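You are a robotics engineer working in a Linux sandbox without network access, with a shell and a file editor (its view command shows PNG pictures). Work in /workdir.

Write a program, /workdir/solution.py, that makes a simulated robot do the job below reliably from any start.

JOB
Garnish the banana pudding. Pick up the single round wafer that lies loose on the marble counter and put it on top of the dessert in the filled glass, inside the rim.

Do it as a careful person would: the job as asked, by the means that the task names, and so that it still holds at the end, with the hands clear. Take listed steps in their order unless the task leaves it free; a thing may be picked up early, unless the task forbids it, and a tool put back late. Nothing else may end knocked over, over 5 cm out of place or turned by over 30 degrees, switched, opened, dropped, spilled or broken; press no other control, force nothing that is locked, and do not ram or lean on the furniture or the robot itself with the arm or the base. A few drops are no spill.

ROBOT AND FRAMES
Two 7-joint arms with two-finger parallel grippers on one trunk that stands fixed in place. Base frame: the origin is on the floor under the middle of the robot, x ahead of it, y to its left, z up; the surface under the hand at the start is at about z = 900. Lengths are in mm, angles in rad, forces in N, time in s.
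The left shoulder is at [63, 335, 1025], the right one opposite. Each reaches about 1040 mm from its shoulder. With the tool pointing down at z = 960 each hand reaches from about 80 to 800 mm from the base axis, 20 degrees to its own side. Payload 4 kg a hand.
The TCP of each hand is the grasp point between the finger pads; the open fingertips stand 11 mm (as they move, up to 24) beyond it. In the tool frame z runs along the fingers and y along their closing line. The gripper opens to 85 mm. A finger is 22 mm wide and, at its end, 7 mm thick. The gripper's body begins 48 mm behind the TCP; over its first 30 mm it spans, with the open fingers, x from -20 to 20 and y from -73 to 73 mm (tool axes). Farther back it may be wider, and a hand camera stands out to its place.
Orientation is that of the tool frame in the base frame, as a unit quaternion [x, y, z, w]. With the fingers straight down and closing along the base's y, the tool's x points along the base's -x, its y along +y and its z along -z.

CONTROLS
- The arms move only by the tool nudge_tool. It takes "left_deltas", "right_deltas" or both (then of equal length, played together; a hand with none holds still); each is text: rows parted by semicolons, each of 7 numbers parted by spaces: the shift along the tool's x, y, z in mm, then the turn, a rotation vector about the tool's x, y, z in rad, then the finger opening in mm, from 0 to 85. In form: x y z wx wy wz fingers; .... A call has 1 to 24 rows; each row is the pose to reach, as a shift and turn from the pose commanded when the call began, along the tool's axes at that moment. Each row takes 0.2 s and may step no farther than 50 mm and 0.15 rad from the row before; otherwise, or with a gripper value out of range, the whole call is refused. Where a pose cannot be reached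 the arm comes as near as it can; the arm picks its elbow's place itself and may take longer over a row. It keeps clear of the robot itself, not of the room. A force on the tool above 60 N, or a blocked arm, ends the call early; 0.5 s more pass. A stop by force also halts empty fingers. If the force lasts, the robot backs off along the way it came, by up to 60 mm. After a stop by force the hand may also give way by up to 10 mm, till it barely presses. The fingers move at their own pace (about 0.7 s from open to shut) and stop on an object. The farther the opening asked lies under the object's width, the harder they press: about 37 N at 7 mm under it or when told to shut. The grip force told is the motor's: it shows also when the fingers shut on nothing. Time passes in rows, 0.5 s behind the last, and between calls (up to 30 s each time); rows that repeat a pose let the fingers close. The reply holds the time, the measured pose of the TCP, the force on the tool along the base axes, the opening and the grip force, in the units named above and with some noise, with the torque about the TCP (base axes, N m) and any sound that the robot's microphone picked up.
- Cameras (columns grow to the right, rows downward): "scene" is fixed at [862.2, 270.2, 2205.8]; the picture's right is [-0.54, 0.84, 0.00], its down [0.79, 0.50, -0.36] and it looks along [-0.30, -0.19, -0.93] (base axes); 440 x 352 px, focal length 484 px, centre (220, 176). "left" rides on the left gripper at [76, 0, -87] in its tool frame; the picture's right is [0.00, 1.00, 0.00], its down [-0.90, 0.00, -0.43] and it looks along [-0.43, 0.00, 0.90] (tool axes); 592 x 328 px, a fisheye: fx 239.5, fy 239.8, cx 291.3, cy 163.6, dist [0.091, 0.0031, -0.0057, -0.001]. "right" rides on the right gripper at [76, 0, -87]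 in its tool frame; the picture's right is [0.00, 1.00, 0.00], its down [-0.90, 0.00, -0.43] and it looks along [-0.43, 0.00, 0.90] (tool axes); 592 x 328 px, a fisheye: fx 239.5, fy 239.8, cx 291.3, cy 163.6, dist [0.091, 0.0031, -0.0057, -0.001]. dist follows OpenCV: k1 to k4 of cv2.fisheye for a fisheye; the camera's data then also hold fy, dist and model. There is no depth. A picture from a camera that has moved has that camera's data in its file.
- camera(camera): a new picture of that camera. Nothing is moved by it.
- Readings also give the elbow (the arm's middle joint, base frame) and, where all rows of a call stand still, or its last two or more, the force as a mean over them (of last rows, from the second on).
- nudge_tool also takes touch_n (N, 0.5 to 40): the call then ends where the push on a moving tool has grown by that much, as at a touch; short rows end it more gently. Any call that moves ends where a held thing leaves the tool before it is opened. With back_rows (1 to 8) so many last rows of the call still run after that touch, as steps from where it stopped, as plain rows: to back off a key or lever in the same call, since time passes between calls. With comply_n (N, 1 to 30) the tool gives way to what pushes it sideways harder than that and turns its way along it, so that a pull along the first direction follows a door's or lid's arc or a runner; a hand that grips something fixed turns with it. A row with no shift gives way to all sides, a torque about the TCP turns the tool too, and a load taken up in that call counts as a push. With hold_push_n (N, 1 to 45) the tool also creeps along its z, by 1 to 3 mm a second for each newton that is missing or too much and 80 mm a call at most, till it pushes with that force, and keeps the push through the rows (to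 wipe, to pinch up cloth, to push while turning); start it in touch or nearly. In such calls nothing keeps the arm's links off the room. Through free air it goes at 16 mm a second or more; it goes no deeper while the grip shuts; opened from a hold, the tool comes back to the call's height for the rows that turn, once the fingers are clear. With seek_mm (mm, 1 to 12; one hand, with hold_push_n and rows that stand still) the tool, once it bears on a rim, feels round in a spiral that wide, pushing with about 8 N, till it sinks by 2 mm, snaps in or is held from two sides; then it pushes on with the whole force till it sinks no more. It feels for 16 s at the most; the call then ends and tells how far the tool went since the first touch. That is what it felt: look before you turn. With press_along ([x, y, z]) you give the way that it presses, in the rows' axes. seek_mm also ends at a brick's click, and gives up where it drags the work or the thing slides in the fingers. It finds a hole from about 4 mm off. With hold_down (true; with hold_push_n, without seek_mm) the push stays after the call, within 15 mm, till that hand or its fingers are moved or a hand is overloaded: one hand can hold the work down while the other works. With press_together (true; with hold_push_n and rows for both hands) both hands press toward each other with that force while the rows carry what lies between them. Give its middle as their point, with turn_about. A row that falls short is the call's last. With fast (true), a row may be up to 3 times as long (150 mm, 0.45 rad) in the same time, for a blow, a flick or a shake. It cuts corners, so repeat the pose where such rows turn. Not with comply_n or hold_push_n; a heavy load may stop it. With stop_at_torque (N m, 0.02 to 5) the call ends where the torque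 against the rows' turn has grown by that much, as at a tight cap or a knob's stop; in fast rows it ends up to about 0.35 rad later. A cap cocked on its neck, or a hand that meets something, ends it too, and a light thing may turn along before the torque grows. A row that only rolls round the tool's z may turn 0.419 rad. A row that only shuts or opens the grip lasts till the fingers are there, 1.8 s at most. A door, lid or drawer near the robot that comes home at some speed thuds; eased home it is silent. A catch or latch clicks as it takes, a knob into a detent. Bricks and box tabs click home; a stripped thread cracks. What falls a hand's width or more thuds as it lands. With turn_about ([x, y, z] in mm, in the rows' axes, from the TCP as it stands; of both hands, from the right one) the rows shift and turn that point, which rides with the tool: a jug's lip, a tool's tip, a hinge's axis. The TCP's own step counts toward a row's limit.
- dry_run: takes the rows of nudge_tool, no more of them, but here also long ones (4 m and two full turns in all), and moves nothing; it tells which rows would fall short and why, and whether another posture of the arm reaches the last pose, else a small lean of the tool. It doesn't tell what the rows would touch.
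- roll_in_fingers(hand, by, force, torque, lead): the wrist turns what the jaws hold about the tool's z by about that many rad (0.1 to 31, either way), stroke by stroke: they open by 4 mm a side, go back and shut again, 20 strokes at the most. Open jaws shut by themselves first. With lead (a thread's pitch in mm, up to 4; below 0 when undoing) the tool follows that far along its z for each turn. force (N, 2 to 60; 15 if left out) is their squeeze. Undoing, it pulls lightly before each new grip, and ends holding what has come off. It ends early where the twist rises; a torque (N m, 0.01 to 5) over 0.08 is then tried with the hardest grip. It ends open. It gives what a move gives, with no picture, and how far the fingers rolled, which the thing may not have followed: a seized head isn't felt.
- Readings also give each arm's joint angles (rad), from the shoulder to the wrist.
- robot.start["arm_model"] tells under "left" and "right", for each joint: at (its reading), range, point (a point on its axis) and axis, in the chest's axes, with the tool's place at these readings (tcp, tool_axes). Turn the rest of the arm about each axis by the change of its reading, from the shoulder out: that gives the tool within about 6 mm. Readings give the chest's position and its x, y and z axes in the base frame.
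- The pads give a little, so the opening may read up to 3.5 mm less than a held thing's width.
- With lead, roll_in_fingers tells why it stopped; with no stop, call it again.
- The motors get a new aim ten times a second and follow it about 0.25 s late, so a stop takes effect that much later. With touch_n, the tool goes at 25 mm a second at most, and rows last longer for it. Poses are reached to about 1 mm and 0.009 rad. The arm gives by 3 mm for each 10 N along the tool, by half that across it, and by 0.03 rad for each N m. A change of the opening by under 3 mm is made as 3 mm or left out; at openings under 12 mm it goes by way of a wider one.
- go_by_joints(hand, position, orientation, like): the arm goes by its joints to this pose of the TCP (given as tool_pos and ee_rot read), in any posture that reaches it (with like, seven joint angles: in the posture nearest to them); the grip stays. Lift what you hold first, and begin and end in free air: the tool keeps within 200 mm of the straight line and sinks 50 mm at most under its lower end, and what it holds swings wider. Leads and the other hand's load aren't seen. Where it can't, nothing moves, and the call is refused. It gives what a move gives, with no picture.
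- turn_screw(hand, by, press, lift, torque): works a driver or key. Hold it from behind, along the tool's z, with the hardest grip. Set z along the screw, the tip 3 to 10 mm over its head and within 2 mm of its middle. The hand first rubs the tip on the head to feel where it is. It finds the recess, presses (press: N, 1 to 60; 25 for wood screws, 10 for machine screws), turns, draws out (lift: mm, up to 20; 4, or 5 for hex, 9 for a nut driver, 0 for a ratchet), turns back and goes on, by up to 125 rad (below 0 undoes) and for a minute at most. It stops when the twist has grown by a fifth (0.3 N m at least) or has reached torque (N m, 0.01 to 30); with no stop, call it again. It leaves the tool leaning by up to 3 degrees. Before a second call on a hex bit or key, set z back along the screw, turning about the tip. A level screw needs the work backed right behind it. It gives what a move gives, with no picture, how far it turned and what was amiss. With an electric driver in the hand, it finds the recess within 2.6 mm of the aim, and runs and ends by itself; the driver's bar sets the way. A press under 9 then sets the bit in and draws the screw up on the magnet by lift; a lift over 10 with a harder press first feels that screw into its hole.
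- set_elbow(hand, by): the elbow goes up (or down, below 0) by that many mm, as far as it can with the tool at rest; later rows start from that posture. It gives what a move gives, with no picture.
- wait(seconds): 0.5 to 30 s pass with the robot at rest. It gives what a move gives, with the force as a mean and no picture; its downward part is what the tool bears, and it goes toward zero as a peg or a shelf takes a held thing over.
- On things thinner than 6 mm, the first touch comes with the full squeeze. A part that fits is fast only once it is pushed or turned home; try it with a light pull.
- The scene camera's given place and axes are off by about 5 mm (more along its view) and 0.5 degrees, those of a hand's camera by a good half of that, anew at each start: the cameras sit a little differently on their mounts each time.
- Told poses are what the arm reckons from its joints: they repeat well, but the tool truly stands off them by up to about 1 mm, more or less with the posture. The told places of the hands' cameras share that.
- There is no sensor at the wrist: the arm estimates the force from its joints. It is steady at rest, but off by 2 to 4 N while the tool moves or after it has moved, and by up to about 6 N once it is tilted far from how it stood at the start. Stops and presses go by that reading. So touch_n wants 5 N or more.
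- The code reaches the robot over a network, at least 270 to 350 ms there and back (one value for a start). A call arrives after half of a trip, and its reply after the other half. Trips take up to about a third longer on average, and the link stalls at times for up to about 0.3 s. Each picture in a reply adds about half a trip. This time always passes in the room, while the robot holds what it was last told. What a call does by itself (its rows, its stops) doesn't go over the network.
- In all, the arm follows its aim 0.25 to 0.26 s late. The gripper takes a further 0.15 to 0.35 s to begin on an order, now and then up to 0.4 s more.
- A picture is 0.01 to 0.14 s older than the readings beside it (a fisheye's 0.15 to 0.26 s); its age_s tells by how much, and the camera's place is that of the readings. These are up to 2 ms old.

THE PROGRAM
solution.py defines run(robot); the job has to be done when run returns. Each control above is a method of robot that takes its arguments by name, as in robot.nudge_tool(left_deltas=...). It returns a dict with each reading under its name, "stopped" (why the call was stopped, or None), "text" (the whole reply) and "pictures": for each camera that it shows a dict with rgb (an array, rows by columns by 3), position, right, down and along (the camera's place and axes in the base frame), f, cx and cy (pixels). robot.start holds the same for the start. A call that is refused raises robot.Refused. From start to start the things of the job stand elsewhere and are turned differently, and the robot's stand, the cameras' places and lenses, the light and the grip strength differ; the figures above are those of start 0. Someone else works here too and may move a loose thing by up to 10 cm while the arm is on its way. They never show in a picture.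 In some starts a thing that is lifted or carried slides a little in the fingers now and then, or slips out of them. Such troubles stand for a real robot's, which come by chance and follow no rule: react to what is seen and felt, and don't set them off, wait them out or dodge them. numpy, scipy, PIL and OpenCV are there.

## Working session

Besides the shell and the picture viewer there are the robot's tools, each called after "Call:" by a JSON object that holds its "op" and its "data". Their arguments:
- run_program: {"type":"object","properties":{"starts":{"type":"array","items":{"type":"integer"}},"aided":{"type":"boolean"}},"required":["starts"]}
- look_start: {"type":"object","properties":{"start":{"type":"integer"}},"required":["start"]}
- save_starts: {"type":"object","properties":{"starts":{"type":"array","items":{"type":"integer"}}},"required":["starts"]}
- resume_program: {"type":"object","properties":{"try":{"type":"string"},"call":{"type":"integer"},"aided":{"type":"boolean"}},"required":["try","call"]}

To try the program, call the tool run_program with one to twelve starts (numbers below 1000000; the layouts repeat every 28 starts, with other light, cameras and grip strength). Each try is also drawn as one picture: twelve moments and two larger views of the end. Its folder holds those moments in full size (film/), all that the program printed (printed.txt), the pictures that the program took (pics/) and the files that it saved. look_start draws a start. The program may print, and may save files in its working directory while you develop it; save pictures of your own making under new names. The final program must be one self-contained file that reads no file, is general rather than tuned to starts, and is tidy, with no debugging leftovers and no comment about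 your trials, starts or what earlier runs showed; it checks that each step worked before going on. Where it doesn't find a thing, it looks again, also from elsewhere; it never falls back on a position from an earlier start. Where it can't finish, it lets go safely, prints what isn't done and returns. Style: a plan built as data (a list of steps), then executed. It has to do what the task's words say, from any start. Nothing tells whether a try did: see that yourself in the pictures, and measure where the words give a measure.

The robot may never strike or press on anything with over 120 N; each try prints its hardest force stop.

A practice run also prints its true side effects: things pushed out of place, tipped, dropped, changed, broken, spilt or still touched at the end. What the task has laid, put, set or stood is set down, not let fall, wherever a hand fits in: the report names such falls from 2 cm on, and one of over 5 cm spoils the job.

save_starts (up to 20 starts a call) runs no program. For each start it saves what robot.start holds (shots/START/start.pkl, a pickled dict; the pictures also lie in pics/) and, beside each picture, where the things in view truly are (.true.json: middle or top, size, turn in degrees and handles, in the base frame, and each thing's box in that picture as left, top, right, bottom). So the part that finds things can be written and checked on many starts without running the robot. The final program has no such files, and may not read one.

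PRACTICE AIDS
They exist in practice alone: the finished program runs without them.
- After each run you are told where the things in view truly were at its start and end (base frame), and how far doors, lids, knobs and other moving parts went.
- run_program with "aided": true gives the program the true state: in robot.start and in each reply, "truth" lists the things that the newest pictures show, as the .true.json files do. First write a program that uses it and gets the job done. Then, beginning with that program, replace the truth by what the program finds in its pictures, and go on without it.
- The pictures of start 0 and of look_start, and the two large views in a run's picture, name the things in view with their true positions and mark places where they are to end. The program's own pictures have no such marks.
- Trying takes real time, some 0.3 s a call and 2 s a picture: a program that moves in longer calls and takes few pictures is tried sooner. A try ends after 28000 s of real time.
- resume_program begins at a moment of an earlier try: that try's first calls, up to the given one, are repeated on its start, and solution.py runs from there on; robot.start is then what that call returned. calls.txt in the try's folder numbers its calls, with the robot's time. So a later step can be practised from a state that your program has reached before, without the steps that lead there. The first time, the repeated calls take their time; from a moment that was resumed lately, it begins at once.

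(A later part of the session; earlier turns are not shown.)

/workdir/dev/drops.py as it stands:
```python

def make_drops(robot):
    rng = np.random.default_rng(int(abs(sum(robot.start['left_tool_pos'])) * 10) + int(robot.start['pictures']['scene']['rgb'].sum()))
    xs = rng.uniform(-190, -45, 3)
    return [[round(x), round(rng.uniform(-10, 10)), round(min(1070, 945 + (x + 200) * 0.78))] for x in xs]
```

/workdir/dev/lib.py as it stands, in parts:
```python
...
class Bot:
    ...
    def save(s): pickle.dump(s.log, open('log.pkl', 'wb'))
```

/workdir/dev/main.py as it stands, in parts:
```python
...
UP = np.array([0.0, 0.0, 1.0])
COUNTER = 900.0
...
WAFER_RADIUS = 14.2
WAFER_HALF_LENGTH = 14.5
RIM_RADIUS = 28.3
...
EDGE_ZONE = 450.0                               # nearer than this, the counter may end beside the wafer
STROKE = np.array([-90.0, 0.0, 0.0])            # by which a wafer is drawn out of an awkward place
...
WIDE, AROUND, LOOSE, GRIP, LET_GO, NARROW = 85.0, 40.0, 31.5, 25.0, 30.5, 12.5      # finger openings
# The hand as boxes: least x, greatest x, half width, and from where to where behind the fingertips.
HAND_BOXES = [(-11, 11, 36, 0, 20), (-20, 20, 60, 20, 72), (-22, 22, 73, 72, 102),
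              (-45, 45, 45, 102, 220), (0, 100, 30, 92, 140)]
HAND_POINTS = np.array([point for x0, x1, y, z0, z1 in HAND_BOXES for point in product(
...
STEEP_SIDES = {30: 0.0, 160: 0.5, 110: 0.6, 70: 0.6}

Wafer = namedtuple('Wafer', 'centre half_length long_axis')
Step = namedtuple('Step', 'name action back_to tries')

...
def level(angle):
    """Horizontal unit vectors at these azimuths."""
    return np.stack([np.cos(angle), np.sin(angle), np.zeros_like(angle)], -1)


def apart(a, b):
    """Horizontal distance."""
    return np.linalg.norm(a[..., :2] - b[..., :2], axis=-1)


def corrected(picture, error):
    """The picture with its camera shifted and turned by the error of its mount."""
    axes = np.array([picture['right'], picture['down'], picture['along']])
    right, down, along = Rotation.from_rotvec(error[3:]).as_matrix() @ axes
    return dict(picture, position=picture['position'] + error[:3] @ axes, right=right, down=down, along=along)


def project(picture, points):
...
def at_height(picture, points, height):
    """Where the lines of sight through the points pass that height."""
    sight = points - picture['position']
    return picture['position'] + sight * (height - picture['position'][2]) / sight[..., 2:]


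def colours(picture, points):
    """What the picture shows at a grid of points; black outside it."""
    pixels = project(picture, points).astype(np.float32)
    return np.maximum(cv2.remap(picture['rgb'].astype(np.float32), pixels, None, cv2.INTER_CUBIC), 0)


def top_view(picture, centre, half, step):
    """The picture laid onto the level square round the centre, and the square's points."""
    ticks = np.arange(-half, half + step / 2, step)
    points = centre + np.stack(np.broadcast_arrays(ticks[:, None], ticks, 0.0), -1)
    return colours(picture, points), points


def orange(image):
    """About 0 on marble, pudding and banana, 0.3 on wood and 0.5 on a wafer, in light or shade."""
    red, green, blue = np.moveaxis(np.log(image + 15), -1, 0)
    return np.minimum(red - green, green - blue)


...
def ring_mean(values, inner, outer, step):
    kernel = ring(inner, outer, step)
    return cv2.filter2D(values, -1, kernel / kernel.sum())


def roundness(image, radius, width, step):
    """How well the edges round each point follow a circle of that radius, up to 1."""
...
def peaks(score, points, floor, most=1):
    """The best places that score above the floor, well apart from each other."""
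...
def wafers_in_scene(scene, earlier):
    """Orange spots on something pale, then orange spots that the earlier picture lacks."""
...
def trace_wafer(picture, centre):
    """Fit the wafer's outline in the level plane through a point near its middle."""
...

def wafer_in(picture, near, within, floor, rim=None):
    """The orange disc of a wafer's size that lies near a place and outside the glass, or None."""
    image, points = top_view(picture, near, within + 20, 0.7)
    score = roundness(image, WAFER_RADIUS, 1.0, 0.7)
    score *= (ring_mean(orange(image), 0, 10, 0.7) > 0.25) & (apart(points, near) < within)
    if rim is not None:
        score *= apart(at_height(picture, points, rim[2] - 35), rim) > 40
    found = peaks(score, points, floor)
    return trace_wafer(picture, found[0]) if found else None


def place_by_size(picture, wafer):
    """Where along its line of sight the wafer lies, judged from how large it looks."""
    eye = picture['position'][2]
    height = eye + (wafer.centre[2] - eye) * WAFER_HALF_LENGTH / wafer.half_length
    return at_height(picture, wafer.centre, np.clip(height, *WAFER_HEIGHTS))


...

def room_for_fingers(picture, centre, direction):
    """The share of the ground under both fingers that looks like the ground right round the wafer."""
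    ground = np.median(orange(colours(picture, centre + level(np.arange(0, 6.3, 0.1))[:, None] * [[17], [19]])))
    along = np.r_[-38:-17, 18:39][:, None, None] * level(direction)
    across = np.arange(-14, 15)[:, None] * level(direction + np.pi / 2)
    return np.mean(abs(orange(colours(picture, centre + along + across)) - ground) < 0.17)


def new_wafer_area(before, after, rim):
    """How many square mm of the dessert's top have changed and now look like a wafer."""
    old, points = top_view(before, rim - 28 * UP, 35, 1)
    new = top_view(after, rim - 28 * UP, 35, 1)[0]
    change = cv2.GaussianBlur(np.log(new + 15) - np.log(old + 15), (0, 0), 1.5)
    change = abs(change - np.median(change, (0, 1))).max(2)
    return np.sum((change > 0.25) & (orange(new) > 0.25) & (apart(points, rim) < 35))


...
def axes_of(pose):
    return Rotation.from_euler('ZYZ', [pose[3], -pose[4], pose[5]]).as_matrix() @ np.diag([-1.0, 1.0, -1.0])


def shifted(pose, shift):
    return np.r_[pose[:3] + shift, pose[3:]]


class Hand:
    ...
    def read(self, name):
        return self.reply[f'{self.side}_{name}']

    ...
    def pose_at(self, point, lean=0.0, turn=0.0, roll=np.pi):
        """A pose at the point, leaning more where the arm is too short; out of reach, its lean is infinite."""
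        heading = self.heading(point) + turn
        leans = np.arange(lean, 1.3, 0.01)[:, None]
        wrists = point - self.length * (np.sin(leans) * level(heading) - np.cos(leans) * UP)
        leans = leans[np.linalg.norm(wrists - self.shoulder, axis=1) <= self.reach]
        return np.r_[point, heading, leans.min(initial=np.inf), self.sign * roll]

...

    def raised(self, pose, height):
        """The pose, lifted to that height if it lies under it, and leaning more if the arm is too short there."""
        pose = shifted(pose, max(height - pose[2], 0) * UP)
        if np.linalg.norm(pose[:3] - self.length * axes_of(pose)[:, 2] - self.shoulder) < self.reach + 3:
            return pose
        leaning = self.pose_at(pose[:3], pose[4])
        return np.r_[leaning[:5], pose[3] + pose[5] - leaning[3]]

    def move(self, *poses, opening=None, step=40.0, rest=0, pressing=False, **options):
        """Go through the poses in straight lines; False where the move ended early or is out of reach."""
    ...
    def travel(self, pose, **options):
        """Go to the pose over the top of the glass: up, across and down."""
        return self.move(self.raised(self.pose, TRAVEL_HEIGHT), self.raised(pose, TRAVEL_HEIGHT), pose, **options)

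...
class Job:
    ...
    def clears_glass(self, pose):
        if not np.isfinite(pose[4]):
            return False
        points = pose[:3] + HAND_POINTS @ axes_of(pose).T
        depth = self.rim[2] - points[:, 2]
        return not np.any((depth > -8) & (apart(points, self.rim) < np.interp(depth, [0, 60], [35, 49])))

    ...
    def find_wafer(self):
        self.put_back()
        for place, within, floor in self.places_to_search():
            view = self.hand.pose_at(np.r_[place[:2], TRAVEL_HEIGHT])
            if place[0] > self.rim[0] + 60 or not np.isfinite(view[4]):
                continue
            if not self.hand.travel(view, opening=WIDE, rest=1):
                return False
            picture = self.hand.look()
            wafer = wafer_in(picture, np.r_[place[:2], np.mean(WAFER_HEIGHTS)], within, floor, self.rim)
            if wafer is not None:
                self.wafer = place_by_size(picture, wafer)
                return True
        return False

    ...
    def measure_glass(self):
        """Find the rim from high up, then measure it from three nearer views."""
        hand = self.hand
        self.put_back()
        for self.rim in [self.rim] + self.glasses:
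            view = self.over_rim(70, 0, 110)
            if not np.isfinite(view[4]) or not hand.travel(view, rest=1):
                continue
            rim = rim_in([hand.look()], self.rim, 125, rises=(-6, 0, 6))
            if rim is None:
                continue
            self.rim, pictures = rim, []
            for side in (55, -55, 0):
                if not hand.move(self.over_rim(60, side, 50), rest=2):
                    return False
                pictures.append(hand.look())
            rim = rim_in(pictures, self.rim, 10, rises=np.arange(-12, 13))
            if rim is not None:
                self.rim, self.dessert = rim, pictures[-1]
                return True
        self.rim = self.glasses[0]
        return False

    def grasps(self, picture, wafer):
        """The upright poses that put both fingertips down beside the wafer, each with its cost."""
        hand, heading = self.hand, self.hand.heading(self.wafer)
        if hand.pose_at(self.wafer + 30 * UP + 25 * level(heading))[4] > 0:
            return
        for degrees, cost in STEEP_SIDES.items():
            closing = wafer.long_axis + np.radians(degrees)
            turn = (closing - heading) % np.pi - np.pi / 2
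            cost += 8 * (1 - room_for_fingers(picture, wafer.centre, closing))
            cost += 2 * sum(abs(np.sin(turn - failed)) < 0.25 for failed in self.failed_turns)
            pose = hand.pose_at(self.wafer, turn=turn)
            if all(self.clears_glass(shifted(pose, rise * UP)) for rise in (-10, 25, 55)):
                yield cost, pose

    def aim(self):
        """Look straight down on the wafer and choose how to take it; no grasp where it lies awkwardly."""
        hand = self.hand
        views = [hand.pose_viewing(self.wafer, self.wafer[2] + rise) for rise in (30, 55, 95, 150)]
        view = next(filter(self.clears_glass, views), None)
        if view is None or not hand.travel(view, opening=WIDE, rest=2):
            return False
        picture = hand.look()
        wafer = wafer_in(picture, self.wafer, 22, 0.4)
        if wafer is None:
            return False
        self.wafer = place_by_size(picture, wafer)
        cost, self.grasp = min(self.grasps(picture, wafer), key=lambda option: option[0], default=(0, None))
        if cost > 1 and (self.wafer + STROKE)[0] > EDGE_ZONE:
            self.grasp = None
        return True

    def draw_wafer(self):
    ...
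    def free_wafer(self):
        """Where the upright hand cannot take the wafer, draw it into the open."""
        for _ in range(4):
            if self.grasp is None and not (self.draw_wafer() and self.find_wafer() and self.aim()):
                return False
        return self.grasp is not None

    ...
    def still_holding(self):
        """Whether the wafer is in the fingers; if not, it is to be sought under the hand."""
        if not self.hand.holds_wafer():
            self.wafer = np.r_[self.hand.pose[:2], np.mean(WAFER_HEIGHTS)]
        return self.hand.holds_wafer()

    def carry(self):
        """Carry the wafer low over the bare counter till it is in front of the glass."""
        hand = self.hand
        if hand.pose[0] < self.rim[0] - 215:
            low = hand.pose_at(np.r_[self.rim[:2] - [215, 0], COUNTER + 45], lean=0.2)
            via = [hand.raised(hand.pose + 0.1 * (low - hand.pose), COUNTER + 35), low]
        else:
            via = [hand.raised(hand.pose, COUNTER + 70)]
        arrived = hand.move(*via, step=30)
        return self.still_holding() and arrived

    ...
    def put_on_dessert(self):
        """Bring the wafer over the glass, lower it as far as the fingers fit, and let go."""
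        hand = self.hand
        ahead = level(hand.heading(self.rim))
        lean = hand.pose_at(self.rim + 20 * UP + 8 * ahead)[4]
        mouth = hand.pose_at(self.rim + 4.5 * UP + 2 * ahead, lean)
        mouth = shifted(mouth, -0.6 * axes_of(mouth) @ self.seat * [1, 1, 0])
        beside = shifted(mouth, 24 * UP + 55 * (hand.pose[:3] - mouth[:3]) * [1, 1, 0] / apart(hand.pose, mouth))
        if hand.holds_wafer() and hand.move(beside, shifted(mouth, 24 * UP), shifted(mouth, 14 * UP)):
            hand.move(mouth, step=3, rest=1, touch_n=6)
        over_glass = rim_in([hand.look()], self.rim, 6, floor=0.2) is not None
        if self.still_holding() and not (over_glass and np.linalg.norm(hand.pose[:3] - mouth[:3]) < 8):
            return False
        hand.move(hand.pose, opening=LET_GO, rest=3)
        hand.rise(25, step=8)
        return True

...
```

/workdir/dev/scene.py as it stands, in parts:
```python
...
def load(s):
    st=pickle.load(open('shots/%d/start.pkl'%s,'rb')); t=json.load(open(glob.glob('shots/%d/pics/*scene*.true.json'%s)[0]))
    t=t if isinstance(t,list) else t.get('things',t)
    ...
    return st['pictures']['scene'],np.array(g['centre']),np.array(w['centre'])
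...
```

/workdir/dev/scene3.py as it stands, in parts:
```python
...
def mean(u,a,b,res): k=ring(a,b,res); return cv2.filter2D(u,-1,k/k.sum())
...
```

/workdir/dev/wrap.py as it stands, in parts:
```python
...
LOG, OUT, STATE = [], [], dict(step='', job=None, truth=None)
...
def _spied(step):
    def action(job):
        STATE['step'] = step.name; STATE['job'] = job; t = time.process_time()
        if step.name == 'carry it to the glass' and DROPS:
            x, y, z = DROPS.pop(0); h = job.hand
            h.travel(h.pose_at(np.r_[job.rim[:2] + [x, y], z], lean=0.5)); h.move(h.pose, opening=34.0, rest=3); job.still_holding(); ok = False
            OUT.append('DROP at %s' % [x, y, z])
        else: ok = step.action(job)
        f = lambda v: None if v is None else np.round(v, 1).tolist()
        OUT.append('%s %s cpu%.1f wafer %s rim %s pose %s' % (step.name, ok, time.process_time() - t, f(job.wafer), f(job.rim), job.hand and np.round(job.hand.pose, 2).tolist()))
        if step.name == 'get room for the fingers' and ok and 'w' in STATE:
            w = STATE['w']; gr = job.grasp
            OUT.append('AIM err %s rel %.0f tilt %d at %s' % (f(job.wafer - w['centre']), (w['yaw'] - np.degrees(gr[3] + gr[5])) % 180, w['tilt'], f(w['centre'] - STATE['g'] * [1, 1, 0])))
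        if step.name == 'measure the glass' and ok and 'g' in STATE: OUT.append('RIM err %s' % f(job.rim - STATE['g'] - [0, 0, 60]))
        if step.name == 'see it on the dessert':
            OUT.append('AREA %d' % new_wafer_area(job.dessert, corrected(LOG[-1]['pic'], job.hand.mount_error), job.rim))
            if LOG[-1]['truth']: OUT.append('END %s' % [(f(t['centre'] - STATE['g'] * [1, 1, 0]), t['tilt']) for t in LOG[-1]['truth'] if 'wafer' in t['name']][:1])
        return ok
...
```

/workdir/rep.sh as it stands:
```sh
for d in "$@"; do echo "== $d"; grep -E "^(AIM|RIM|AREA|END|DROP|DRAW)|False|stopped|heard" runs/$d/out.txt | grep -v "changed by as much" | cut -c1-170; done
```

```bash
cd /workdir && python - <<'EOF'
s = open('dev/main.py').read()
def rep(a, b, n=1):
    global s
    assert s.count(a) == n, (a, s.count(a))
    s = s.replace(a, b)
def between(a, b, new):
    global s
    i, j = s.index(a), s.index(b)
    assert i < j
    s = s[:i] + new + s[j:]
rep('''HAND_BOXES = [(-11, 11, 36, 0, 20), (-20, 20, 60, 20, 72), (-22, 22, 73, 72, 102),
''', '''HAND_BOXES = [(-11, 11, 32, 0, 32), (-16, 16, 50, 32, 52), (-20, 20, 64, 52, 72), (-22, 22, 73, 72, 102),
''')
rep('''Wafer = namedtuple('Wafer', 'centre half_length long_axis')
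''', '''Wafer = namedtuple('Wafer', 'centre half_length long_axis')     # no long axis where it does not lie flat
''')
between('def top_view(', 'def orange(', '''def square(centre, half, step):
    """A level grid of points round the centre."""
    ticks = np.arange(-half, half + step / 2, step)
    return centre + np.stack(np.broadcast_arrays(ticks[:, None], ticks, 0.0), -1)


def top_view(picture, centre, half, step):
    """The picture laid onto the level square round the centre, and the square's points."""
    points = square(centre, half, step)
    return colours(picture, points), points


''')
between('def wafer_in(', 'def place_by_size(', '''def wafer_in(picture, near, within, floor, rim=None, ovals=False):
    """The wafer that shows near a place and outside the glass, or None. One that leans on something looks oval."""
    shapes = [(1.0, UP)] + list(product((0.75, 0.55) if ovals else (), level(np.arange(8) * np.pi / 8)))
    best, centre, flat = floor, None, True
    for squash, across in shapes:
        points = square(near, within / squash + 20, 0.7)
        points -= (1 - squash) * ((points - near) @ across)[..., None] * across
        image = colours(picture, points)
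        score = roundness(image, WAFER_RADIUS, 1.0, 0.7) - 0.15 * (squash < 1)
        score *= (ring_mean(orange(image), 0, 10, 0.7) > 0.22) & (apart(points, near) < within)
        if rim is not None:
            score *= apart(at_height(picture, points, rim[2] - 35), rim) > 40
        if score.max() > best:
            best, centre, flat = score.max(), peaks(score, points, floor)[0], squash == 1
    if centre is None:
        return None
    return trace_wafer(picture, centre) if flat else Wafer(centre, WAFER_HALF_LENGTH, None)


''')
between('def room_for_fingers(', 'def new_wafer_area(', '''def room_for_fingers(picture, centre, offset, direction):
    """The share of the ground under both fingers that looks like the ground right round the wafer."""
    ground = np.median(orange(colours(picture, centre + level(np.arange(0, 6.3, 0.1))[:, None] * [[17], [19]])))
    along = np.r_[-36:-17, 18:37][:, None, None] * level(direction)
    across = np.arange(-14, 15)[:, None] * level(direction + np.pi / 2)
    return np.mean(abs(orange(colours(picture, centre + offset + along + across)) - ground) < 0.17)


''')
rep('''within, floor, self.rim)
''', '''within, floor, self.rim, within < 50)
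''')
between('    def grasps(self', '    def aim(', '''    def grasps(self, picture, wafer):
        """The poses that put both fingertips down beside a flat wafer, each with its cost."""
        hand, heading = self.hand, self.hand.heading(self.wafer)
        for degrees, lean in product(range(0, 180, 10), (0.0, 0.25, 0.4, 0.55, 0.7)):
            closing = wafer.long_axis + np.radians(degrees)
            turn = (closing - heading) % np.pi - np.pi / 2
            # A leaning pad reaches the ground only at its near corner, so that corner goes beside the wafer.
            offset = (11 * np.cos(lean) + 0.3) * level(heading + turn) if lean else np.zeros(3)
            pose = np.r_[self.wafer + offset, heading + turn, lean, hand.sign * np.pi]
            if hand.reaches(shifted(pose, 30 * UP + 20 * level(heading))) and all(
                    self.clears_glass(shifted(pose, rise * UP)) for rise in (-10, 25, 55)):
                cost = STEEP_SIDES.get(degrees, 1.2) + 0.6 * (lean > 0) + 0.3 * lean
                cost += 12 * (1 - room_for_fingers(picture, wafer.centre, offset, closing))
                yield cost + 1.3 * sum(abs(np.sin(turn - failed)) < 0.25 for failed in self.failed_turns), pose

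''')
rep('''        wafer = wafer_in(picture, self.wafer, 22, 0.4)
        if wafer is None:
            return False
        self.wafer = place_by_size(picture, wafer)
        cost, self.grasp = min(self.grasps(picture, wafer), key=lambda option: option[0], default=(0, None))
        if cost > 1 and (self.wafer + STROKE)[0] > EDGE_ZONE:
            self.grasp = None
        return True
''', '''        wafer = wafer_in(picture, self.wafer, 22, 0.4, ovals=True)
        if wafer is None:
            return False
        self.wafer = place_by_size(picture, wafer)
        options = [] if wafer.long_axis is None else self.grasps(picture, wafer)
        cost, self.grasp = min(options, key=lambda option: option[0], default=(0, None))
        if (cost > 2.2 or len(self.failed_turns) >= 4) and self.can_draw():
            self.grasp = None
        return True

    def over_wafer(self):
        """The pose from which the fingertips come down on the wafer's far half."""
        return self.hand.pose_at(self.wafer + [13, 0, 48], lean=0.8, turn=-self.hand.heading(self.wafer))

    def can_draw(self):
        return (self.wafer + STROKE)[0] > EDGE_ZONE and self.clears_glass(self.over_wafer())
''')
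rep('''        hand = self.hand
        above = hand.pose_at(self.wafer + [13, 0, 40], lean=0.8, turn=-hand.heading(self.wafer))
        if not self.clears_glass(above) or not hand.travel(above, opening=NARROW, rest=1):
            return False
        hand.move(shifted(above, -48 * UP), step=2.0, pressing=True, touch_n=6)
''', '''        hand = self.hand
        if not self.can_draw() or not hand.travel(self.over_wafer(), opening=NARROW, rest=1):
            return False
        hand.move(shifted(hand.pose, -60 * UP), step=2.5, pressing=True, touch_n=6)
''')
rep('''        """Where the upright hand cannot take the wafer, draw it into the open."""''', '''        """Where the fingers cannot take the wafer as it lies, draw it into the open."""''')
rep('''        if np.linalg.norm(pose[:3] - self.length * axes_of(pose)[:, 2] - self.shoulder) < self.reach + 3:
            return pose
''', '''        if self.reaches(pose):
            return pose
''')
rep('''    def raised(self, pose, height):''', '''    def reaches(self, pose):
        return np.linalg.norm(pose[:3] - self.length * axes_of(pose)[:, 2] - self.shoulder) < self.reach + 1

    def raised(self, pose, height):''')
between('''        if hand.pose[0] < self.rim[0] - 215:''', '''        return self.still_holding() and arrived''', '''        low = hand.pose_at(np.r_[self.rim[:2] - [215, 0], COUNTER + 45], lean=0.2)
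        clear = COUNTER + (35 if hand.pose[0] < low[0] else 65)
        arrived = hand.move(hand.raised(hand.pose + 0.1 * (low - hand.pose), clear), low, step=30)
''')
rep('''"""Carry the wafer low over the bare counter till it is in front of the glass."""''', '''"""Carry the wafer low to the bare counter in front of the glass."""''')
rep("self.rim, 6, floor=0.2)", "self.rim, 8, floor=0.25)")
open('dev/main.py', 'w').write(s)
w = open('dev/wrap.py').read()
w = w.replace("'AIM err %s rel %.0f tilt %d at %s' % (f(job.wafer - w['centre']),", "'AIM lean %.2f err %s rel %.0f tilt %d at %s' % (gr[4], f(job.wafer - w['centre']),")
w = w.replace("        if step.name == 'see it on the dessert':", """        if step.name == 'put it on the dessert':
            im, pts = top_view(corrected(LOG[-1]['pic'], job.hand.mount_error), job.rim, 43, 0.5); sc = roundness(im, RIM_RADIUS, 1.0, 0.5) * (apart(pts, job.rim) < 8)
            OUT.append('MOUTH %.2f %s' % (sc.max(), f(pts[np.unravel_index(sc.argmax(), sc.shape)] - job.rim)))
        if step.name == 'see it on the dessert':""")
open('dev/wrap.py', 'w').write(w)
open('rep.sh', 'w').write('''for d in "$@"; do echo "== $d"; grep -E "^(AIM|AREA|END|DROP|DRAW|MOUTH)|False|stopped|heard" runs/$d/out.txt | grep -v "changed by as much" | sed 's/ cpu.*//' | cut -c1-150; done\n''')
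EOF
cat dev/main.py dev/wrap.py dev/drops.py > solution.py && python -c "import ast;ast.parse(open('solution.py').read())"
```

```text
(no output)
```

Call:
{"op": "run_program", "data": {"starts": [11,19,21,26,27], "aided": true}}

```text
start 11: the program ran to its end; ended at 213 s after 96 calls; force stops 0; side effects: none; picture: runs/022_start11/film.png
truly, at the start (base frame, mm): vanilla wafer middle [397.0, 223.0, 904.0], turned -6.0 degrees; glass of banana pudding middle [865.0, 23.0, 980.0], turned -92.0 degrees
truly, at the end (base frame, mm): vanilla wafer middle [858.0, 22.0, 1015.0], turned -47.0 degrees; glass of banana pudding middle [865.0, 23.0, 980.0], turned -92.0 degrees; measuring jug middle [475.0, 690.0, 972.0], turned -80.0 degrees
truly, parts that move: kitchen scale tare button slides from 0 (shut) to 2 (open) mm: -0 at the start, -0 to -0 on the way, -0 at the end; top utensil unit drawer slides from 0 (shut) to 475 (open) mm: 0 at the start, 0 to 0 on the way, 0 at the end; left dish cupboard door turns from 0 (shut) to 108 (open) degrees: 0 at the start, 0 to 0 on the way, 0 at the end
Could not carry it to the glass; going back to: find the wafer.
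Could not carry it to the glass; going back to: find the wafer.
Could not carry it to the glass; going back to: find the wafer.
Done: the wafer lies on the dessert, inside the rim.

start 19: the program ran to its end; ended at 140 s after 70 calls; force stops 0; side effects: none; picture: runs/022_start19/film.png
truly, at the start (base frame, mm): vanilla wafer middle [402.0, -78.0, 904.0], turned -125.0 degrees; glass of banana pudding middle [765.0, 23.0, 980.0], turned -92.0 degrees; banana slice middle [685.0, -148.0, 937.0], turned 74.0 degrees
truly, at the end (base frame, mm): vanilla wafer middle [706.0, 16.0, 924.0], turned -174.0 degrees; glass of banana pudding middle [765.0, 23.0, 980.0], turned -92.0 degrees; measuring jug middle [375.0, 690.0, 972.0], turned -80.0 degrees; stand mixer beater middle [670.0, -560.0, 1031.0], turned to 0.0 degrees (shut 0.0, open 180.0)
truly, parts that move: kitchen scale tare button slides from 0 (shut) to 2 (open) mm: -0 at the start, -0 to -0 on the way, -0 at the end; stand mixer beater turns from 0 (shut) to 180 (open) degrees: 0 at the start, 0 to 0 on the way, 0 at the end
Could not carry it to the glass; going back to: find the wafer.
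Could not get room for the fingers; going back to: find the wafer.
Could not get room for the fingers; going back to: find the wafer.
Could not get room for the fingers; going back to: find the wafer.
Not done: could not get room for the fingers, so the pudding is not known to be garnished.

start 21: the program ran to its end; ended at 310 s after 144 calls; force stops 0; side effects: none; picture: runs/022_start21/film.png
truly, at the start (base frame, mm): vanilla wafer middle [381.0, 84.0, 904.0], turned 88.0 degrees; glass of banana pudding middle [815.0, 23.0, 980.0], turned -92.0 degrees
truly, at the end (base frame, mm): vanilla wafer middle [808.0, 21.0, 1016.0], turned -12.0 degrees; glass of banana pudding middle [815.0, 23.0, 980.0], turned -92.0 degrees; measuring jug middle [425.0, 690.0, 972.0], turned -80.0 degrees; kitchen scale tare button middle [548.0, 599.0, 919.0], slid to -0.0 (shut 0.0, open 2.0)
truly, parts that move: kitchen scale tare button slides from 0 (shut) to 2 (open) mm: -0 at the start, -0 to -0 on the way, -0 at the end; left dish cupboard door turns from 0 (shut) to 108 (open) degrees: 0 at the start, 0 to 0 on the way, 0 at the end
Could not carry it to the glass; going back to: find the wafer.
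Could not carry it to the glass; going back to: find the wafer.
Could not carry it to the glass; going back to: find the wafer.
Could not carry it to the glass; going back to: find the wafer.
Could not see it on the dessert; going back to: find the wafer.
Done: the wafer lies on the dessert, inside the rim.

start 26: the program ran to its end; ended at 99 s after 48 calls; force stops 0; side effects: none; picture: runs/022_start26/film.png
truly, at the start (base frame, mm): vanilla wafer middle [371.0, 192.0, 904.0], turned -37.0 degrees; glass of banana pudding middle [815.0, 23.0, 980.0], turned -92.0 degrees
truly, at the end (base frame, mm): vanilla wafer middle [371.0, 192.0, 904.0], turned -37.0 degrees; glass of banana pudding middle [815.0, 23.0, 980.0], turned -92.0 degrees; measuring jug middle [425.0, 690.0, 972.0], turned -80.0 degrees; kitchen scale tare button middle [548.0, 599.0, 919.0], slid to -0.0 (shut 0.0, open 2.0)
truly, parts that move: kitchen scale tare button slides from 0 (shut) to 2 (open) mm: -0 at the start, -0 to -0 on the way, -0 at the end; top utensil unit drawer slides from 0 (shut) to 475 (open) mm: 0 at the start, 0 to 0 on the way, 0 at the end
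Could not calibrate the hand camera; going back to: spot the wafer.
Could not calibrate the hand camera; going back to: spot the wafer.
Could not calibrate the hand camera; going back to: spot the wafer.
Not done: could not calibrate the hand camera, so the pudding is not known to be garnished.

start 27: the program ran to its end; ended at 191 s after 102 calls; force stops 0; side effects: none; picture: runs/022_start27/film.png
truly, at the start (base frame, mm): vanilla wafer middle [539.0, 87.0, 904.0], turned 161.0 degrees; glass of banana pudding middle [815.0, 23.0, 980.0], turned -92.0 degrees
truly, at the end (base frame, mm): vanilla wafer middle [759.0, 36.0, 924.0], turned 91.0 degrees; glass of banana pudding middle [815.0, 23.0, 980.0], turned -92.0 degrees; measuring jug middle [425.0, 690.0, 972.0], turned -80.0 degrees; kitchen scale tare button middle [548.0, 599.0, 919.0], slid to -0.0 (shut 0.0, open 2.0)
truly, parts that move: kitchen scale tare button slides from 0 (shut) to 2 (open) mm: -0 at the start, -0 to -0 on the way, -0 at the end
Could not carry it to the glass; going back to: find the wafer.
Could not carry it to the glass; going back to: find the wafer.
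Could not find the wafer; going back to: find the wafer.
Not done: could not find the wafer, so the pudding is not known to be garnished.
```

```bash
cd /workdir && bash rep.sh 022_start{11,19,21,27}; grep -v "^  go" runs/022_start26/out.txt | cut -c1-140 | head -18; python - <<'EOF'
import pickle, sys
sys.path.insert(0, 'dev')
from main import *
from PIL import Image
L = pickle.load(open('runs/022_start26/log.pkl', 'rb'))
ims = []
for e in L[2:7]:
    if not e['step'].startswith('calib'): break
    place = np.r_[e['wafer'][:2], 901]
    im, pts = top_view(e['pic'], place, 45, 0.7)
    sc = roundness(im, WAFER_RADIUS, 1.0, 0.7); i = np.unravel_index(sc.argmax(), sc.shape)
    print(sc.max().round(2), pts[i].round(1), wafer_in(e['pic'], place, 25, 0.55))
    ims.append(top_view(e['pic'], place, 45, 0.45)[0])
Image.fromarray(np.clip(np.hstack(ims), 0, 255).astype(np.uint8)).save('v/m.png')
EOF
```

```text
== 022_start11
AIM lean 0.00 err [1.2, -1.0, -2.8] rel 34 tilt 0 at [-468.0, 200.0, 904.0]
  go t76.2 [664.5, 30.3, 1096.1] w23.8 g0.0 Fz-0 q4 1.03 q7 -0.48 stopped in row 14 (left hand): the held thing left the tool; the commanded pose  ['h
DROP at [-176, -7, 964]
carry it to the glass False
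AIM lean 0.55 err [1.9, -1.4, 4.1] rel 78 tilt 180 at [-98.0, -60.0, 924.0]
DROP at [-131, 5, 999]
carry it to the glass False
DRAW True from [-184.0, 22.0, 904.0] tilt 180 err [2.0, -1.0, 2.0] stroke [-90.0, -0.0, -2.0] z 915.0
AIM lean 0.00 err [1.7, -0.7, 2.4] rel 81 tilt 180 at [-221.0, 22.0, 904.0]
DROP at [-133, 2, 997]
carry it to the glass False
AIM lean 0.40 err [1.6, -1.2, 2.7] rel 135 tilt 180 at [-201.0, -94.0, 904.0]
MOUTH 0.52 [1.0, 1.0, 0.0]
AREA 555
END [([-7.0, -1.0, 1015.0], 143)]
== 022_start19
AIM lean 0.00 err [-1.3, -0.5, -1.4] rel 39 tilt 0 at [-363.0, -101.0, 904.0]
  go t73.1 [699.0, 33.5, 1080.3] w34.4 g0.0 Fz0 q4 1.01 q7 -0.00  ['heard: thud']
DROP at [-54, 6, 1059]
carry it to the glass False
DRAW False from [-59.0, -7.0, 924.0] tilt 0 err [-1.0, -0.0, -9.0] stroke [0.0, 0.0, 0.0] z 928.0
get room for the fingers False
DRAW False from [-59.0, -7.0, 924.0] tilt 0 err [-1.0, -0.0, -11.0] stroke [0.0, 0.0, 0.0] z 930.0
get room for the fingers False
DRAW False from [-59.0, -7.0, 924.0] tilt 0 err [-1.0, -0.0, -9.0] stroke [0.0, 0.0, 0.0] z 930.0
get room for the fingers False
DRAW False from [-59.0, -7.0, 924.0] tilt 0 err [-1.0, -0.0, -10.0] stroke [0.0, 0.0, 0.0] z 930.0
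get room for the fingers False
== 022_start21
AIM lean 0.00 err [-0.9, 0.4, -0.2] rel 39 tilt 0 at [-434.0, 61.0, 904.0]
DROP at [-132, -5, 998]
carry it to the glass False
DRAW True from [-140.0, -1.0, 924.0] tilt 16 err [1.0, 1.0, -3.0] stroke [-90.0, 0.0, -2.0] z 932.8
DRAW True from [-172.0, -5.0, 914.0] tilt 76 err [2.0, 1.0, 2.0] stroke [-90.0, 0.0, -2.0] z 926.7
AIM lean 0.00 err [-0.7, 0.3, 4.7] rel 83 tilt 180 at [-192.0, -3.0, 904.0]
DROP at [-131, 6, 999]
carry it to the glass False
AIM lean 0.70 err [-1.7, 1.1, -1.8] rel 53 tilt 0 at [-151.0, -92.0, 924.0]
DROP at [-172, -5, 967]
carry it to the glass False
AIM lean 0.00 err [-0.5, 0.8, -0.3] rel 38 tilt 0 at [-202.0, 17.0, 904.0]
  go t231.5 [601.1, 31.3, 977.3] w24.5 g0.1 Fz1 q4 1.04 q7 0.63 stopped in row 4 (left hand): the held thing left the tool; the commanded pose i 
carry it to the glass False
AIM lean 0.00 err [-1.4, 0.4, 0.1] rel 39 tilt 0 at [-229.0, -61.0, 904.0]
  go t258.4 [653.5, 27.1, 1015.7] w24.0 g0.1 Fz0 q4 1.06 q7 0.58 stopped in row 3 (left hand): the held thing left the tool; the commanded pose i 
MOUTH 0.00 [3.5, -2.5, 0.0]
see it on the dessert False
AREA 0
END [([-273.0, -73.0, 904.0], 0)]
AIM lean 0.00 err [-0.9, 0.5, 0.4] rel 41 tilt 0 at [-273.0, -73.0, 904.0]
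MOUTH 0.54 [0.5, 0.0, 0.0]
AREA 439
END [([-7.0, -2.0, 1016.0], 30)]
== 022_start27
AIM lean 0.00 err [-0.6, -0.1, -1.0] rel 39 tilt 0 at [-276.0, 64.0, 904.0]
DROP at [-167, -2, 971]
carry it to the glass False
AIM lean 0.00 err [-0.4, -0.6, 3.8] rel 80 tilt 180 at [-249.0, 30.0, 904.0]
  go t96.4 [699.7, 32.2, 1040.8] w33.9 g0.1 Fz-1 q4 1.12 q7 0.13  ['heard: thud']
DROP at [-104, 5, 1020]
carry it to the glass False
find the wafer False
find the wafer False
  pic 0 scene g [815.  23. 980.] w ([371.0, 192.0, 904.0], -37.0, 0)
look round True cpu0.1 wafer [368.0, 192.0, 915.5] rim [810.0, 32.0, 1040.0] pose [300.0, 400.0, 1200.0, 0.27, 0.0, 1.5]
  pic 1 left g [815.  23. 980.] w ([371.0, 192.0, 904.0], -37.0, 0)
spot the wafer True cpu0.1 wafer [370.8, 188.5, 901.0] rim [810.0, 32.0, 1040.0] pose [368.0, 192.0, 1075.0, -0.44, 0.0, 3.14]
  pic 2 left g [815.  23. 980.] w ([371.0, 192.0, 904.0], -37.0, 0)
  pic 3 left g [815.  23. 980.] w ([371.0, 192.0, 904.0], -37.0, 0)
  pic 4 left g [815.  23. 980.] w ([371.0, 192.0, 904.0], -37.0, 0)
  pic 5 left g [815.  23. 980.] w ([371.0, 192.0, 904.0], -37.0, 0)
calibrate the hand camera False cpu0.1 wafer [370.8, 188.5, 901.0] rim [810.0, 32.0, 1040.0] pose [370.17, 197.48, 945.01, -0.42, 0.61, 2.98
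  pic 6 left g [815.  23. 980.] w ([371.0, 192.0, 904.0], -37.0, 0)
spot the wafer True cpu0.1 wafer [370.7, 188.4, 901.0] rim [810.0, 32.0, 1040.0] pose [370.76, 188.53, 1075.0, -0.44, 0.0, 3.14]
  pic 7 left g [815.  23. 980.] w ([371.0, 192.0, 904.0], -37.0, 0)
  pic 8 left g [815.  23. 980.] w ([371.0, 192.0, 904.0], -37.0, 0)
  pic 9 left g [815.  23. 980.] w ([371.0, 192.0, 904.0], -37.0, 0)
  pic 10 left g [815.  23. 980.] w ([371.0, 192.0, 904.0], -37.0, 0)
calibrate the hand camera False cpu0.1 wafer [370.7, 188.4, 901.0] rim [810.0, 32.0, 1040.0] pose [370.3, 195.75, 945.23, -0.42, 0.61, 2.98]
  pic 11 left g [815.  23. 980.] w ([371.0, 192.0, 904.0], -37.0, 0)
spot the wafer True cpu0.1 wafer [370.4, 188.4, 901.0] rim [810.0, 32.0, 1040.0] pose [370.7, 188.44, 1075.0, -0.44, 0.0, 3.14]
0.92 [370.6 188.3 901. ] Wafer(centre=array([370.45721614, 188.58424951, 901.        ]), half_length=np.float64(14.27818967746065), long_axis=np.float64(-0.17875021854764822))
0.92 [373.4 187.6 901. ] Wafer(centre=array([373.57346005, 187.88609612, 901.        ]), half_length=np.float64(14.33752481917339), long_axis=np.float64(-0.3263770099747309))
0.88 [371.3 188.3 901. ] Wafer(centre=array([370.75699737, 188.30778269, 901.        ]), half_length=np.float64(14.540718659380161), long_axis=np.float64(-0.36856288273109306))
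0.91 [367.8 192.5 901. ] Wafer(centre=array([367.62025431, 192.98037306, 901.        ]), half_length=np.float64(14.33493847980303), long_axis=np.float64(-0.24186692092088868))
```

View /workdir/v/m.png

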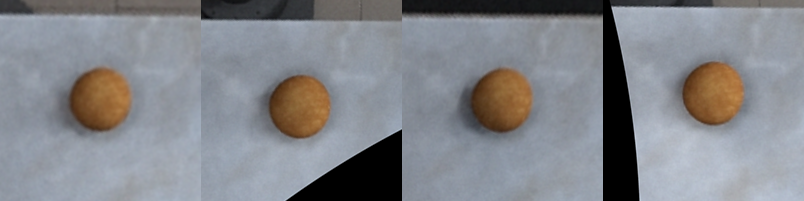

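```bash
cd /workdir && sed -n 6,18p runs/022_start26/out.txt | cut -c1-200; grep -A1 -B3 "^calibrate" runs/022_start{11,21,19}/out.txt | grep -E "go|calib" | cut -c1-190; python - <<'EOF'
import pickle
r=pickle.load(open('/workdir/shots/26/start.pkl','rb'))
print(r['arm_model']['left']['range'], r['arm_model']['right']['range'])
EOF
grep -n "def " dev/kin.py
```

```text
  pic 1 left g [815.  23. 980.] w ([371.0, 192.0, 904.0], -37.0, 0)
spot the wafer True cpu0.1 wafer [370.8, 188.5, 901.0] rim [810.0, 32.0, 1040.0] pose [368.0, 192.0, 1075.0, -0.44, 0.0, 3.14]
  go t14.3 [371.0, 188.3, 1015.1] w85.2 g0.1 Fz-0 q4 1.83 q7 0.01  
  pic 2 left g [815.  23. 980.] w ([371.0, 192.0, 904.0], -37.0, 0)
  go t17.7 [305.9, 149.6, 958.5] w85.2 g0.1 Fz-0 q4 2.05 q7 -1.20  
  pic 3 left g [815.  23. 980.] w ([371.0, 192.0, 904.0], -37.0, 0)
  go t21.3 [371.0, 189.1, 959.9] w85.2 g0.1 Fz0 q4 1.95 q7 -0.01  
  pic 4 left g [815.  23. 980.] w ([371.0, 192.0, 904.0], -37.0, 0)
  go t24.7 [361.3, 262.7, 959.4] w85.2 g0.1 Fz1 q4 2.05 q7 1.19  
  pic 5 left g [815.  23. 980.] w ([371.0, 192.0, 904.0], -37.0, 0)
  go t29.1 [357.5, 203.1, 964.6] w85.2 g0.0 Fz-1 q4 2.53 q7 0.72  
calibrate the hand camera False cpu0.1 wafer [370.8, 188.5, 901.0] rim [810.0, 32.0, 1040.0] pose [370.17, 197.48, 945.01, -0.42, 0.61, 2.98]
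  go t32.6 [371.4, 188.5, 1098.4] w85.2 g0.0 Fz-0 q4 1.60 q7 -0.04  
runs/022_start11/out.txt-  go t33.6 [387.7, 230.2, 966.9] w85.1 g0.0 Fz1 q4 2.52 q7 -1.46  
runs/022_start11/out.txt:calibrate the hand camera True cpu0.1 wafer [398.4, 222.4, 901.8] rim [862.0, 22.0, 1040.0] pose [400.52, 224.24, 946.0, -0.31, 0.7, 3.14]
runs/022_start11/out.txt-  go t38.9 [785.5, 47.3, 1164.0] w85.1 g0.0 Fz-2 q4 0.29 q7 -0.14  
runs/022_start21/out.txt-  go t29.8 [368.0, 90.2, 963.9] w85.2 g0.0 Fz2 q4 2.45 q7 0.29  
runs/022_start21/out.txt:calibrate the hand camera True cpu0.1 wafer [379.9, 84.3, 901.7] rim [806.0, 22.0, 1040.0] pose [379.96, 80.48, 946.0, -0.67, 0.7, 3.14]
runs/022_start21/out.txt-  go t37.0 [729.8, 54.4, 1169.8] w85.2 g0.1 Fz1 q4 0.76 q7 0.41  
runs/022_start19/out.txt-  go t29.6 [393.4, -67.9, 965.0] w85.2 g0.0 Fz1 q4 2.14 q7 -0.16  
runs/022_start19/out.txt:calibrate the hand camera True cpu0.1 wafer [400.9, -78.5, 902.3] rim [760.0, 24.0, 1040.0] pose [403.5, -79.61, 946.0, -0.88, 0.7, 3.14]
runs/022_start19/out.txt-  go t33.9 [684.4, 58.4, 1168.7] w85.2 g0.1 Fz0 q4 1.01 q7 0.00  
[[-3.05433, 3.05433], [-2.19911, 2.19911], [-3.05433, 3.05433], [0.03491, 2.53073], [-3.05433, 3.05433], [-2.04204, 2.04204], [-3.05433, 3.05433]] [[-3.05433, 3.05433], [-2.19911, 2.19911], [-3.05433, 3.05433], [0.03491, 2.53073], [-3.05433, 3.05433], [-2.04204, 2.04204], [-3.05433, 3.05433]]
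5:    def __init__(s, start, h):
9:    def fk(s,q,all=False):
16:    def ik(s,p,R,q0):
17:        def f(q):
22:def proj(pic,P):
30:def ray(pic,uv):
39:def tri(pics,uvs):
```

```bash
cd /workdir && cat > dev/e14.py <<'EOF'
import pickle, sys
sys.path.insert(0, 'dev')
from main import *
from PIL import Image
rows = []
for run in ('022_start27', '022_start19'):
    L = pickle.load(open('runs/%s/log.pkl' % run, 'rb'))
    first = next(i for i, e in enumerate(L) if e['w'] and apart(np.array(e['w']['centre']), e['g']) < 65)
    w = np.array(L[first]['w']['centre']); g = L[first]['g']; print(run, L[first]['w'])
    sc = next((e for e in L[first:] if e['cam'] == 'scene'), None)
    if sc: print(' scene', [np.round(p - w).tolist() for p in wafers_in_scene(sc['pic'], L[0]['pic'])])
    row = []
    for e in L[first:first + 4]:
        pic = corrected(e['pic'], e['err']) if e['cam'] != 'scene' else e['pic']
        im, pts = top_view(pic, w, 50, 0.7)
        s = roundness(im, WAFER_RADIUS, 1.0, 0.7) * (apart(pts, w) < 10)
        print('  ', e['step'], e['cam'], np.round(pic['position'] - w), round(s.max(), 2), ring_mean(orange(im), 0, 10, 0.7)[71, 71].round(2), apart(at_height(pic, w, 1006), g).round())
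        im = np.clip(top_view(pic, np.r_[g[0] - 30, g[1], 920], 70, 0.5)[0], 0, 255).astype(np.uint8).copy()
        for r in (30, 40): cv2.ellipse(im, (140, 200), (2 * r, 2 * r), 0, 200, 230, (0, 255, 0), 1)
        row.append(im)
    rows.append(np.hstack(row))
Image.fromarray(np.vstack(rows)).save('v/m.png')
EOF
python dev/e14.py
```

```text
022_start27 {'name': 'vanilla wafer', 'centre': [759.0, 36.0, 924.0], 'size': [29.0, 28.0, 8.0], 'yaw': 91.0, 'tilt': 180, 'foot_top_z': [920.0, 928.0]}
 scene [[-15.0, 2.0, -8.0], [-13.0, 4.0, -8.0]]
   find the wafer left [-14. -28. 276.] 0.52 0.41 60.0
   find the wafer scene [ 54.   4. 957.] 0.51 0.16 53.0
   find the wafer left [ 13. -13. 278.] 0.29 0.43 53.0
   find the wafer left [ 15. -10. 278.] 0.32 0.42 52.0
022_start19 {'name': 'vanilla wafer', 'centre': [706.0, 16.0, 924.0], 'size': [29.0, 28.0, 8.0], 'yaw': -174.0, 'tilt': 0, 'foot_top_z': [920.0, 928.0]}
 scene [[0.0, -2.0, -8.0]]
   find the wafer left [ 38.  -5. 276.] 0.53 0.43 48.0
   find the wafer scene [  25. -347. 1298.] 0.68 0.34 64.0
   find the wafer left [ 33. -21. 274.] 0.57 0.44 51.0
   aim at the wafer left [ -7.  -1. 141.] 0.73 0.44 63.0
```

View /workdir/v/m.png

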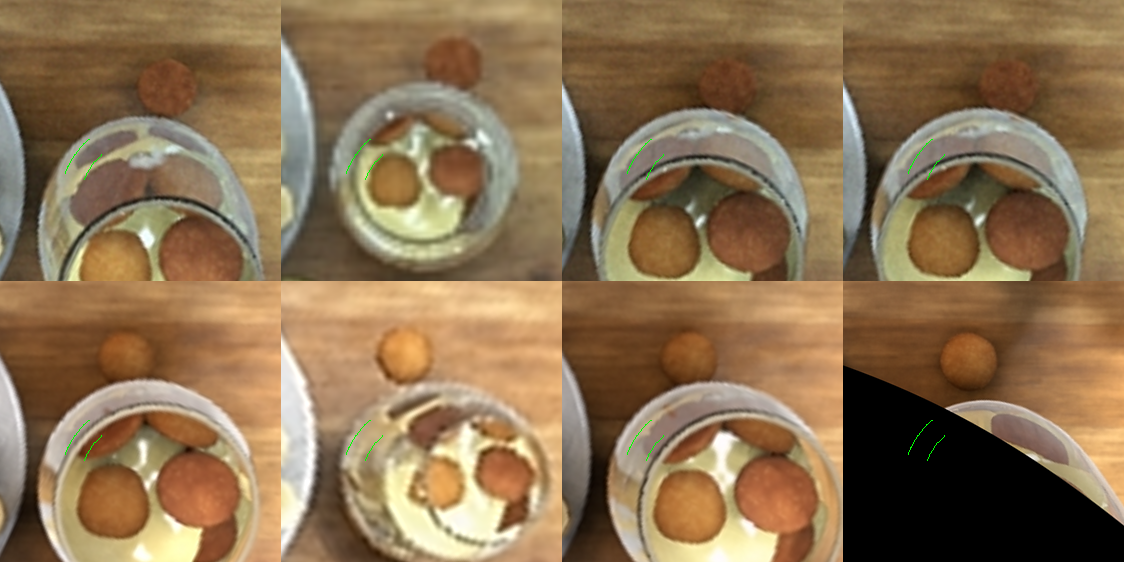

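```bash
cd /workdir && cat > dev/e15.py <<'EOF'
import pickle, sys, glob
sys.path.insert(0, 'dev')
from main import *
def rnd(image, radius, width, step, blur, gain, eps, keep=1.0):
    logs = np.log(cv2.GaussianBlur(image, (0, 0), blur / step) + 20)
    logs = np.dstack([keep * logs, gain * (logs[..., 0] - logs[..., 1])])
    gx, gy = np.gradient(logs, step, axis=(0, 1))
    edges = ((gx + 1j * gy) ** 2).sum(2) / ((gx ** 2 + gy ** 2).sum(2) + eps ** 2)
    count = int((radius + 3 * width) / step)
    ticks = np.arange(-count, count + 1) * step
    spokes = ticks[:, None] + 1j * ticks
    weight = np.exp(-0.5 * ((abs(spokes) - radius) / width) ** 2)
    return fftconvolve(edges, weight / weight.sum() * np.exp(-2j * np.angle(spokes)), 'same').real
V = {'A': (0.53, 0, 0.02), 'B': (1.0, 0, 0.02), 'C': (1.0, 3, 0.02), 'D': (1.0, 5, 0.03), 'E': (1.4, 4, 0.03), 'F': (1.2, 4, 0.04, 0.5), 'G': (1.2, 4, 0.025, 0.3)}
res = {k: [] for k in V}; info = []
for f in sorted(glob.glob('runs/0[12][0-9]_*/log.pkl')):
    if f[5:8] not in ('016', '017', '019', '020', '022'): continue
    seen = set()
    for e in pickle.load(open(f, 'rb')):
        if e['cam'] == 'scene' or not e['w'] or e['step'][:4] not in ('find', 'spot', 'aim ', 'get ') or e['w']['tilt'] in range(30, 150): continue
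        w = np.array(e['w']['centre']); pic = corrected(e['pic'], e['err'])
        key = (tuple(w // 15), tuple(pic['position'] // 30))
        px = project(pic, w)
        if key in seen or apart(pic['position'], w) > 130 or not (20 < px[1] < 300): continue
        seen.add(key)
        im, pts = top_view(pic, np.r_[w[:2], 915.5], 130, 0.7)
        gate = (ring_mean(orange(im), 0, 10, 0.7) > 0.22) & (apart(at_height(pic, pts, e['rim'][2] - 35), e['rim']) > 40) & (apart(pts, w) < 110)
        true = apart(pts, at_height(pic, w, 915.5)) < 8; far = apart(pts, at_height(pic, w, 915.5)) > 25
        info.append((w[2] > 912, pic['position'][2] > 1150))
        for k, v in V.items():
            s = rnd(im, WAFER_RADIUS, 1.0, 0.7, *v) * gate
            res[k].append((s[true].max(), s[far].max()))
info = np.array(info)
for k in V:
    r = np.array(res[k]); out = k
    for wood, high in ((0, 1), (1, 1), (1, 0)):
        m = (info[:, 0] == wood) & (info[:, 1] == high)
        out += ' | n%d true %s false %s' % (m.sum(), np.percentile(r[m, 0], [0, 10, 50]).round(2), np.percentile(r[m, 1], [90, 100]).round(2))
    print(out)
EOF
python dev/e15.py
```

```text
A | n60 true [0.75 0.8  0.88] false [0.26 0.33] | n28 true [0.   0.48 0.6 ] false [0.4  0.51] | n20 true [0.47 0.52 0.73] false [0.38 0.4 ]
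B | n60 true [0.81 0.87 0.92] false [0.27 0.36] | n28 true [0.   0.53 0.63] false [0.42 0.55] | n20 true [0.58 0.61 0.75] false [0.41 0.44]
C | n60 true [0.89 0.92 0.96] false [0.28 0.36] | n28 true [0.   0.67 0.8 ] false [0.44 0.55] | n20 true [0.75 0.79 0.85] false [0.41 0.43]
D | n60 true [0.91 0.94 0.96] false [0.28 0.37] | n28 true [0.   0.69 0.83] false [0.44 0.54] | n20 true [0.77 0.8  0.87] false [0.37 0.39]
E | n60 true [0.9  0.94 0.96] false [0.26 0.37] | n28 true [0.   0.68 0.83] false [0.44 0.53] | n20 true [0.78 0.8  0.87] false [0.38 0.4 ]
F | n60 true [0.91 0.93 0.95] false [0.23 0.38] | n28 true [0.   0.61 0.83] false [0.39 0.48] | n20 true [0.67 0.77 0.82] false [0.32 0.33]
G | n60 true [0.93 0.96 0.97] false [0.24 0.38] | n28 true [0.   0.69 0.87] false [0.43 0.54] | n20 true [0.69 0.81 0.86] false [0.35 0.37]
```

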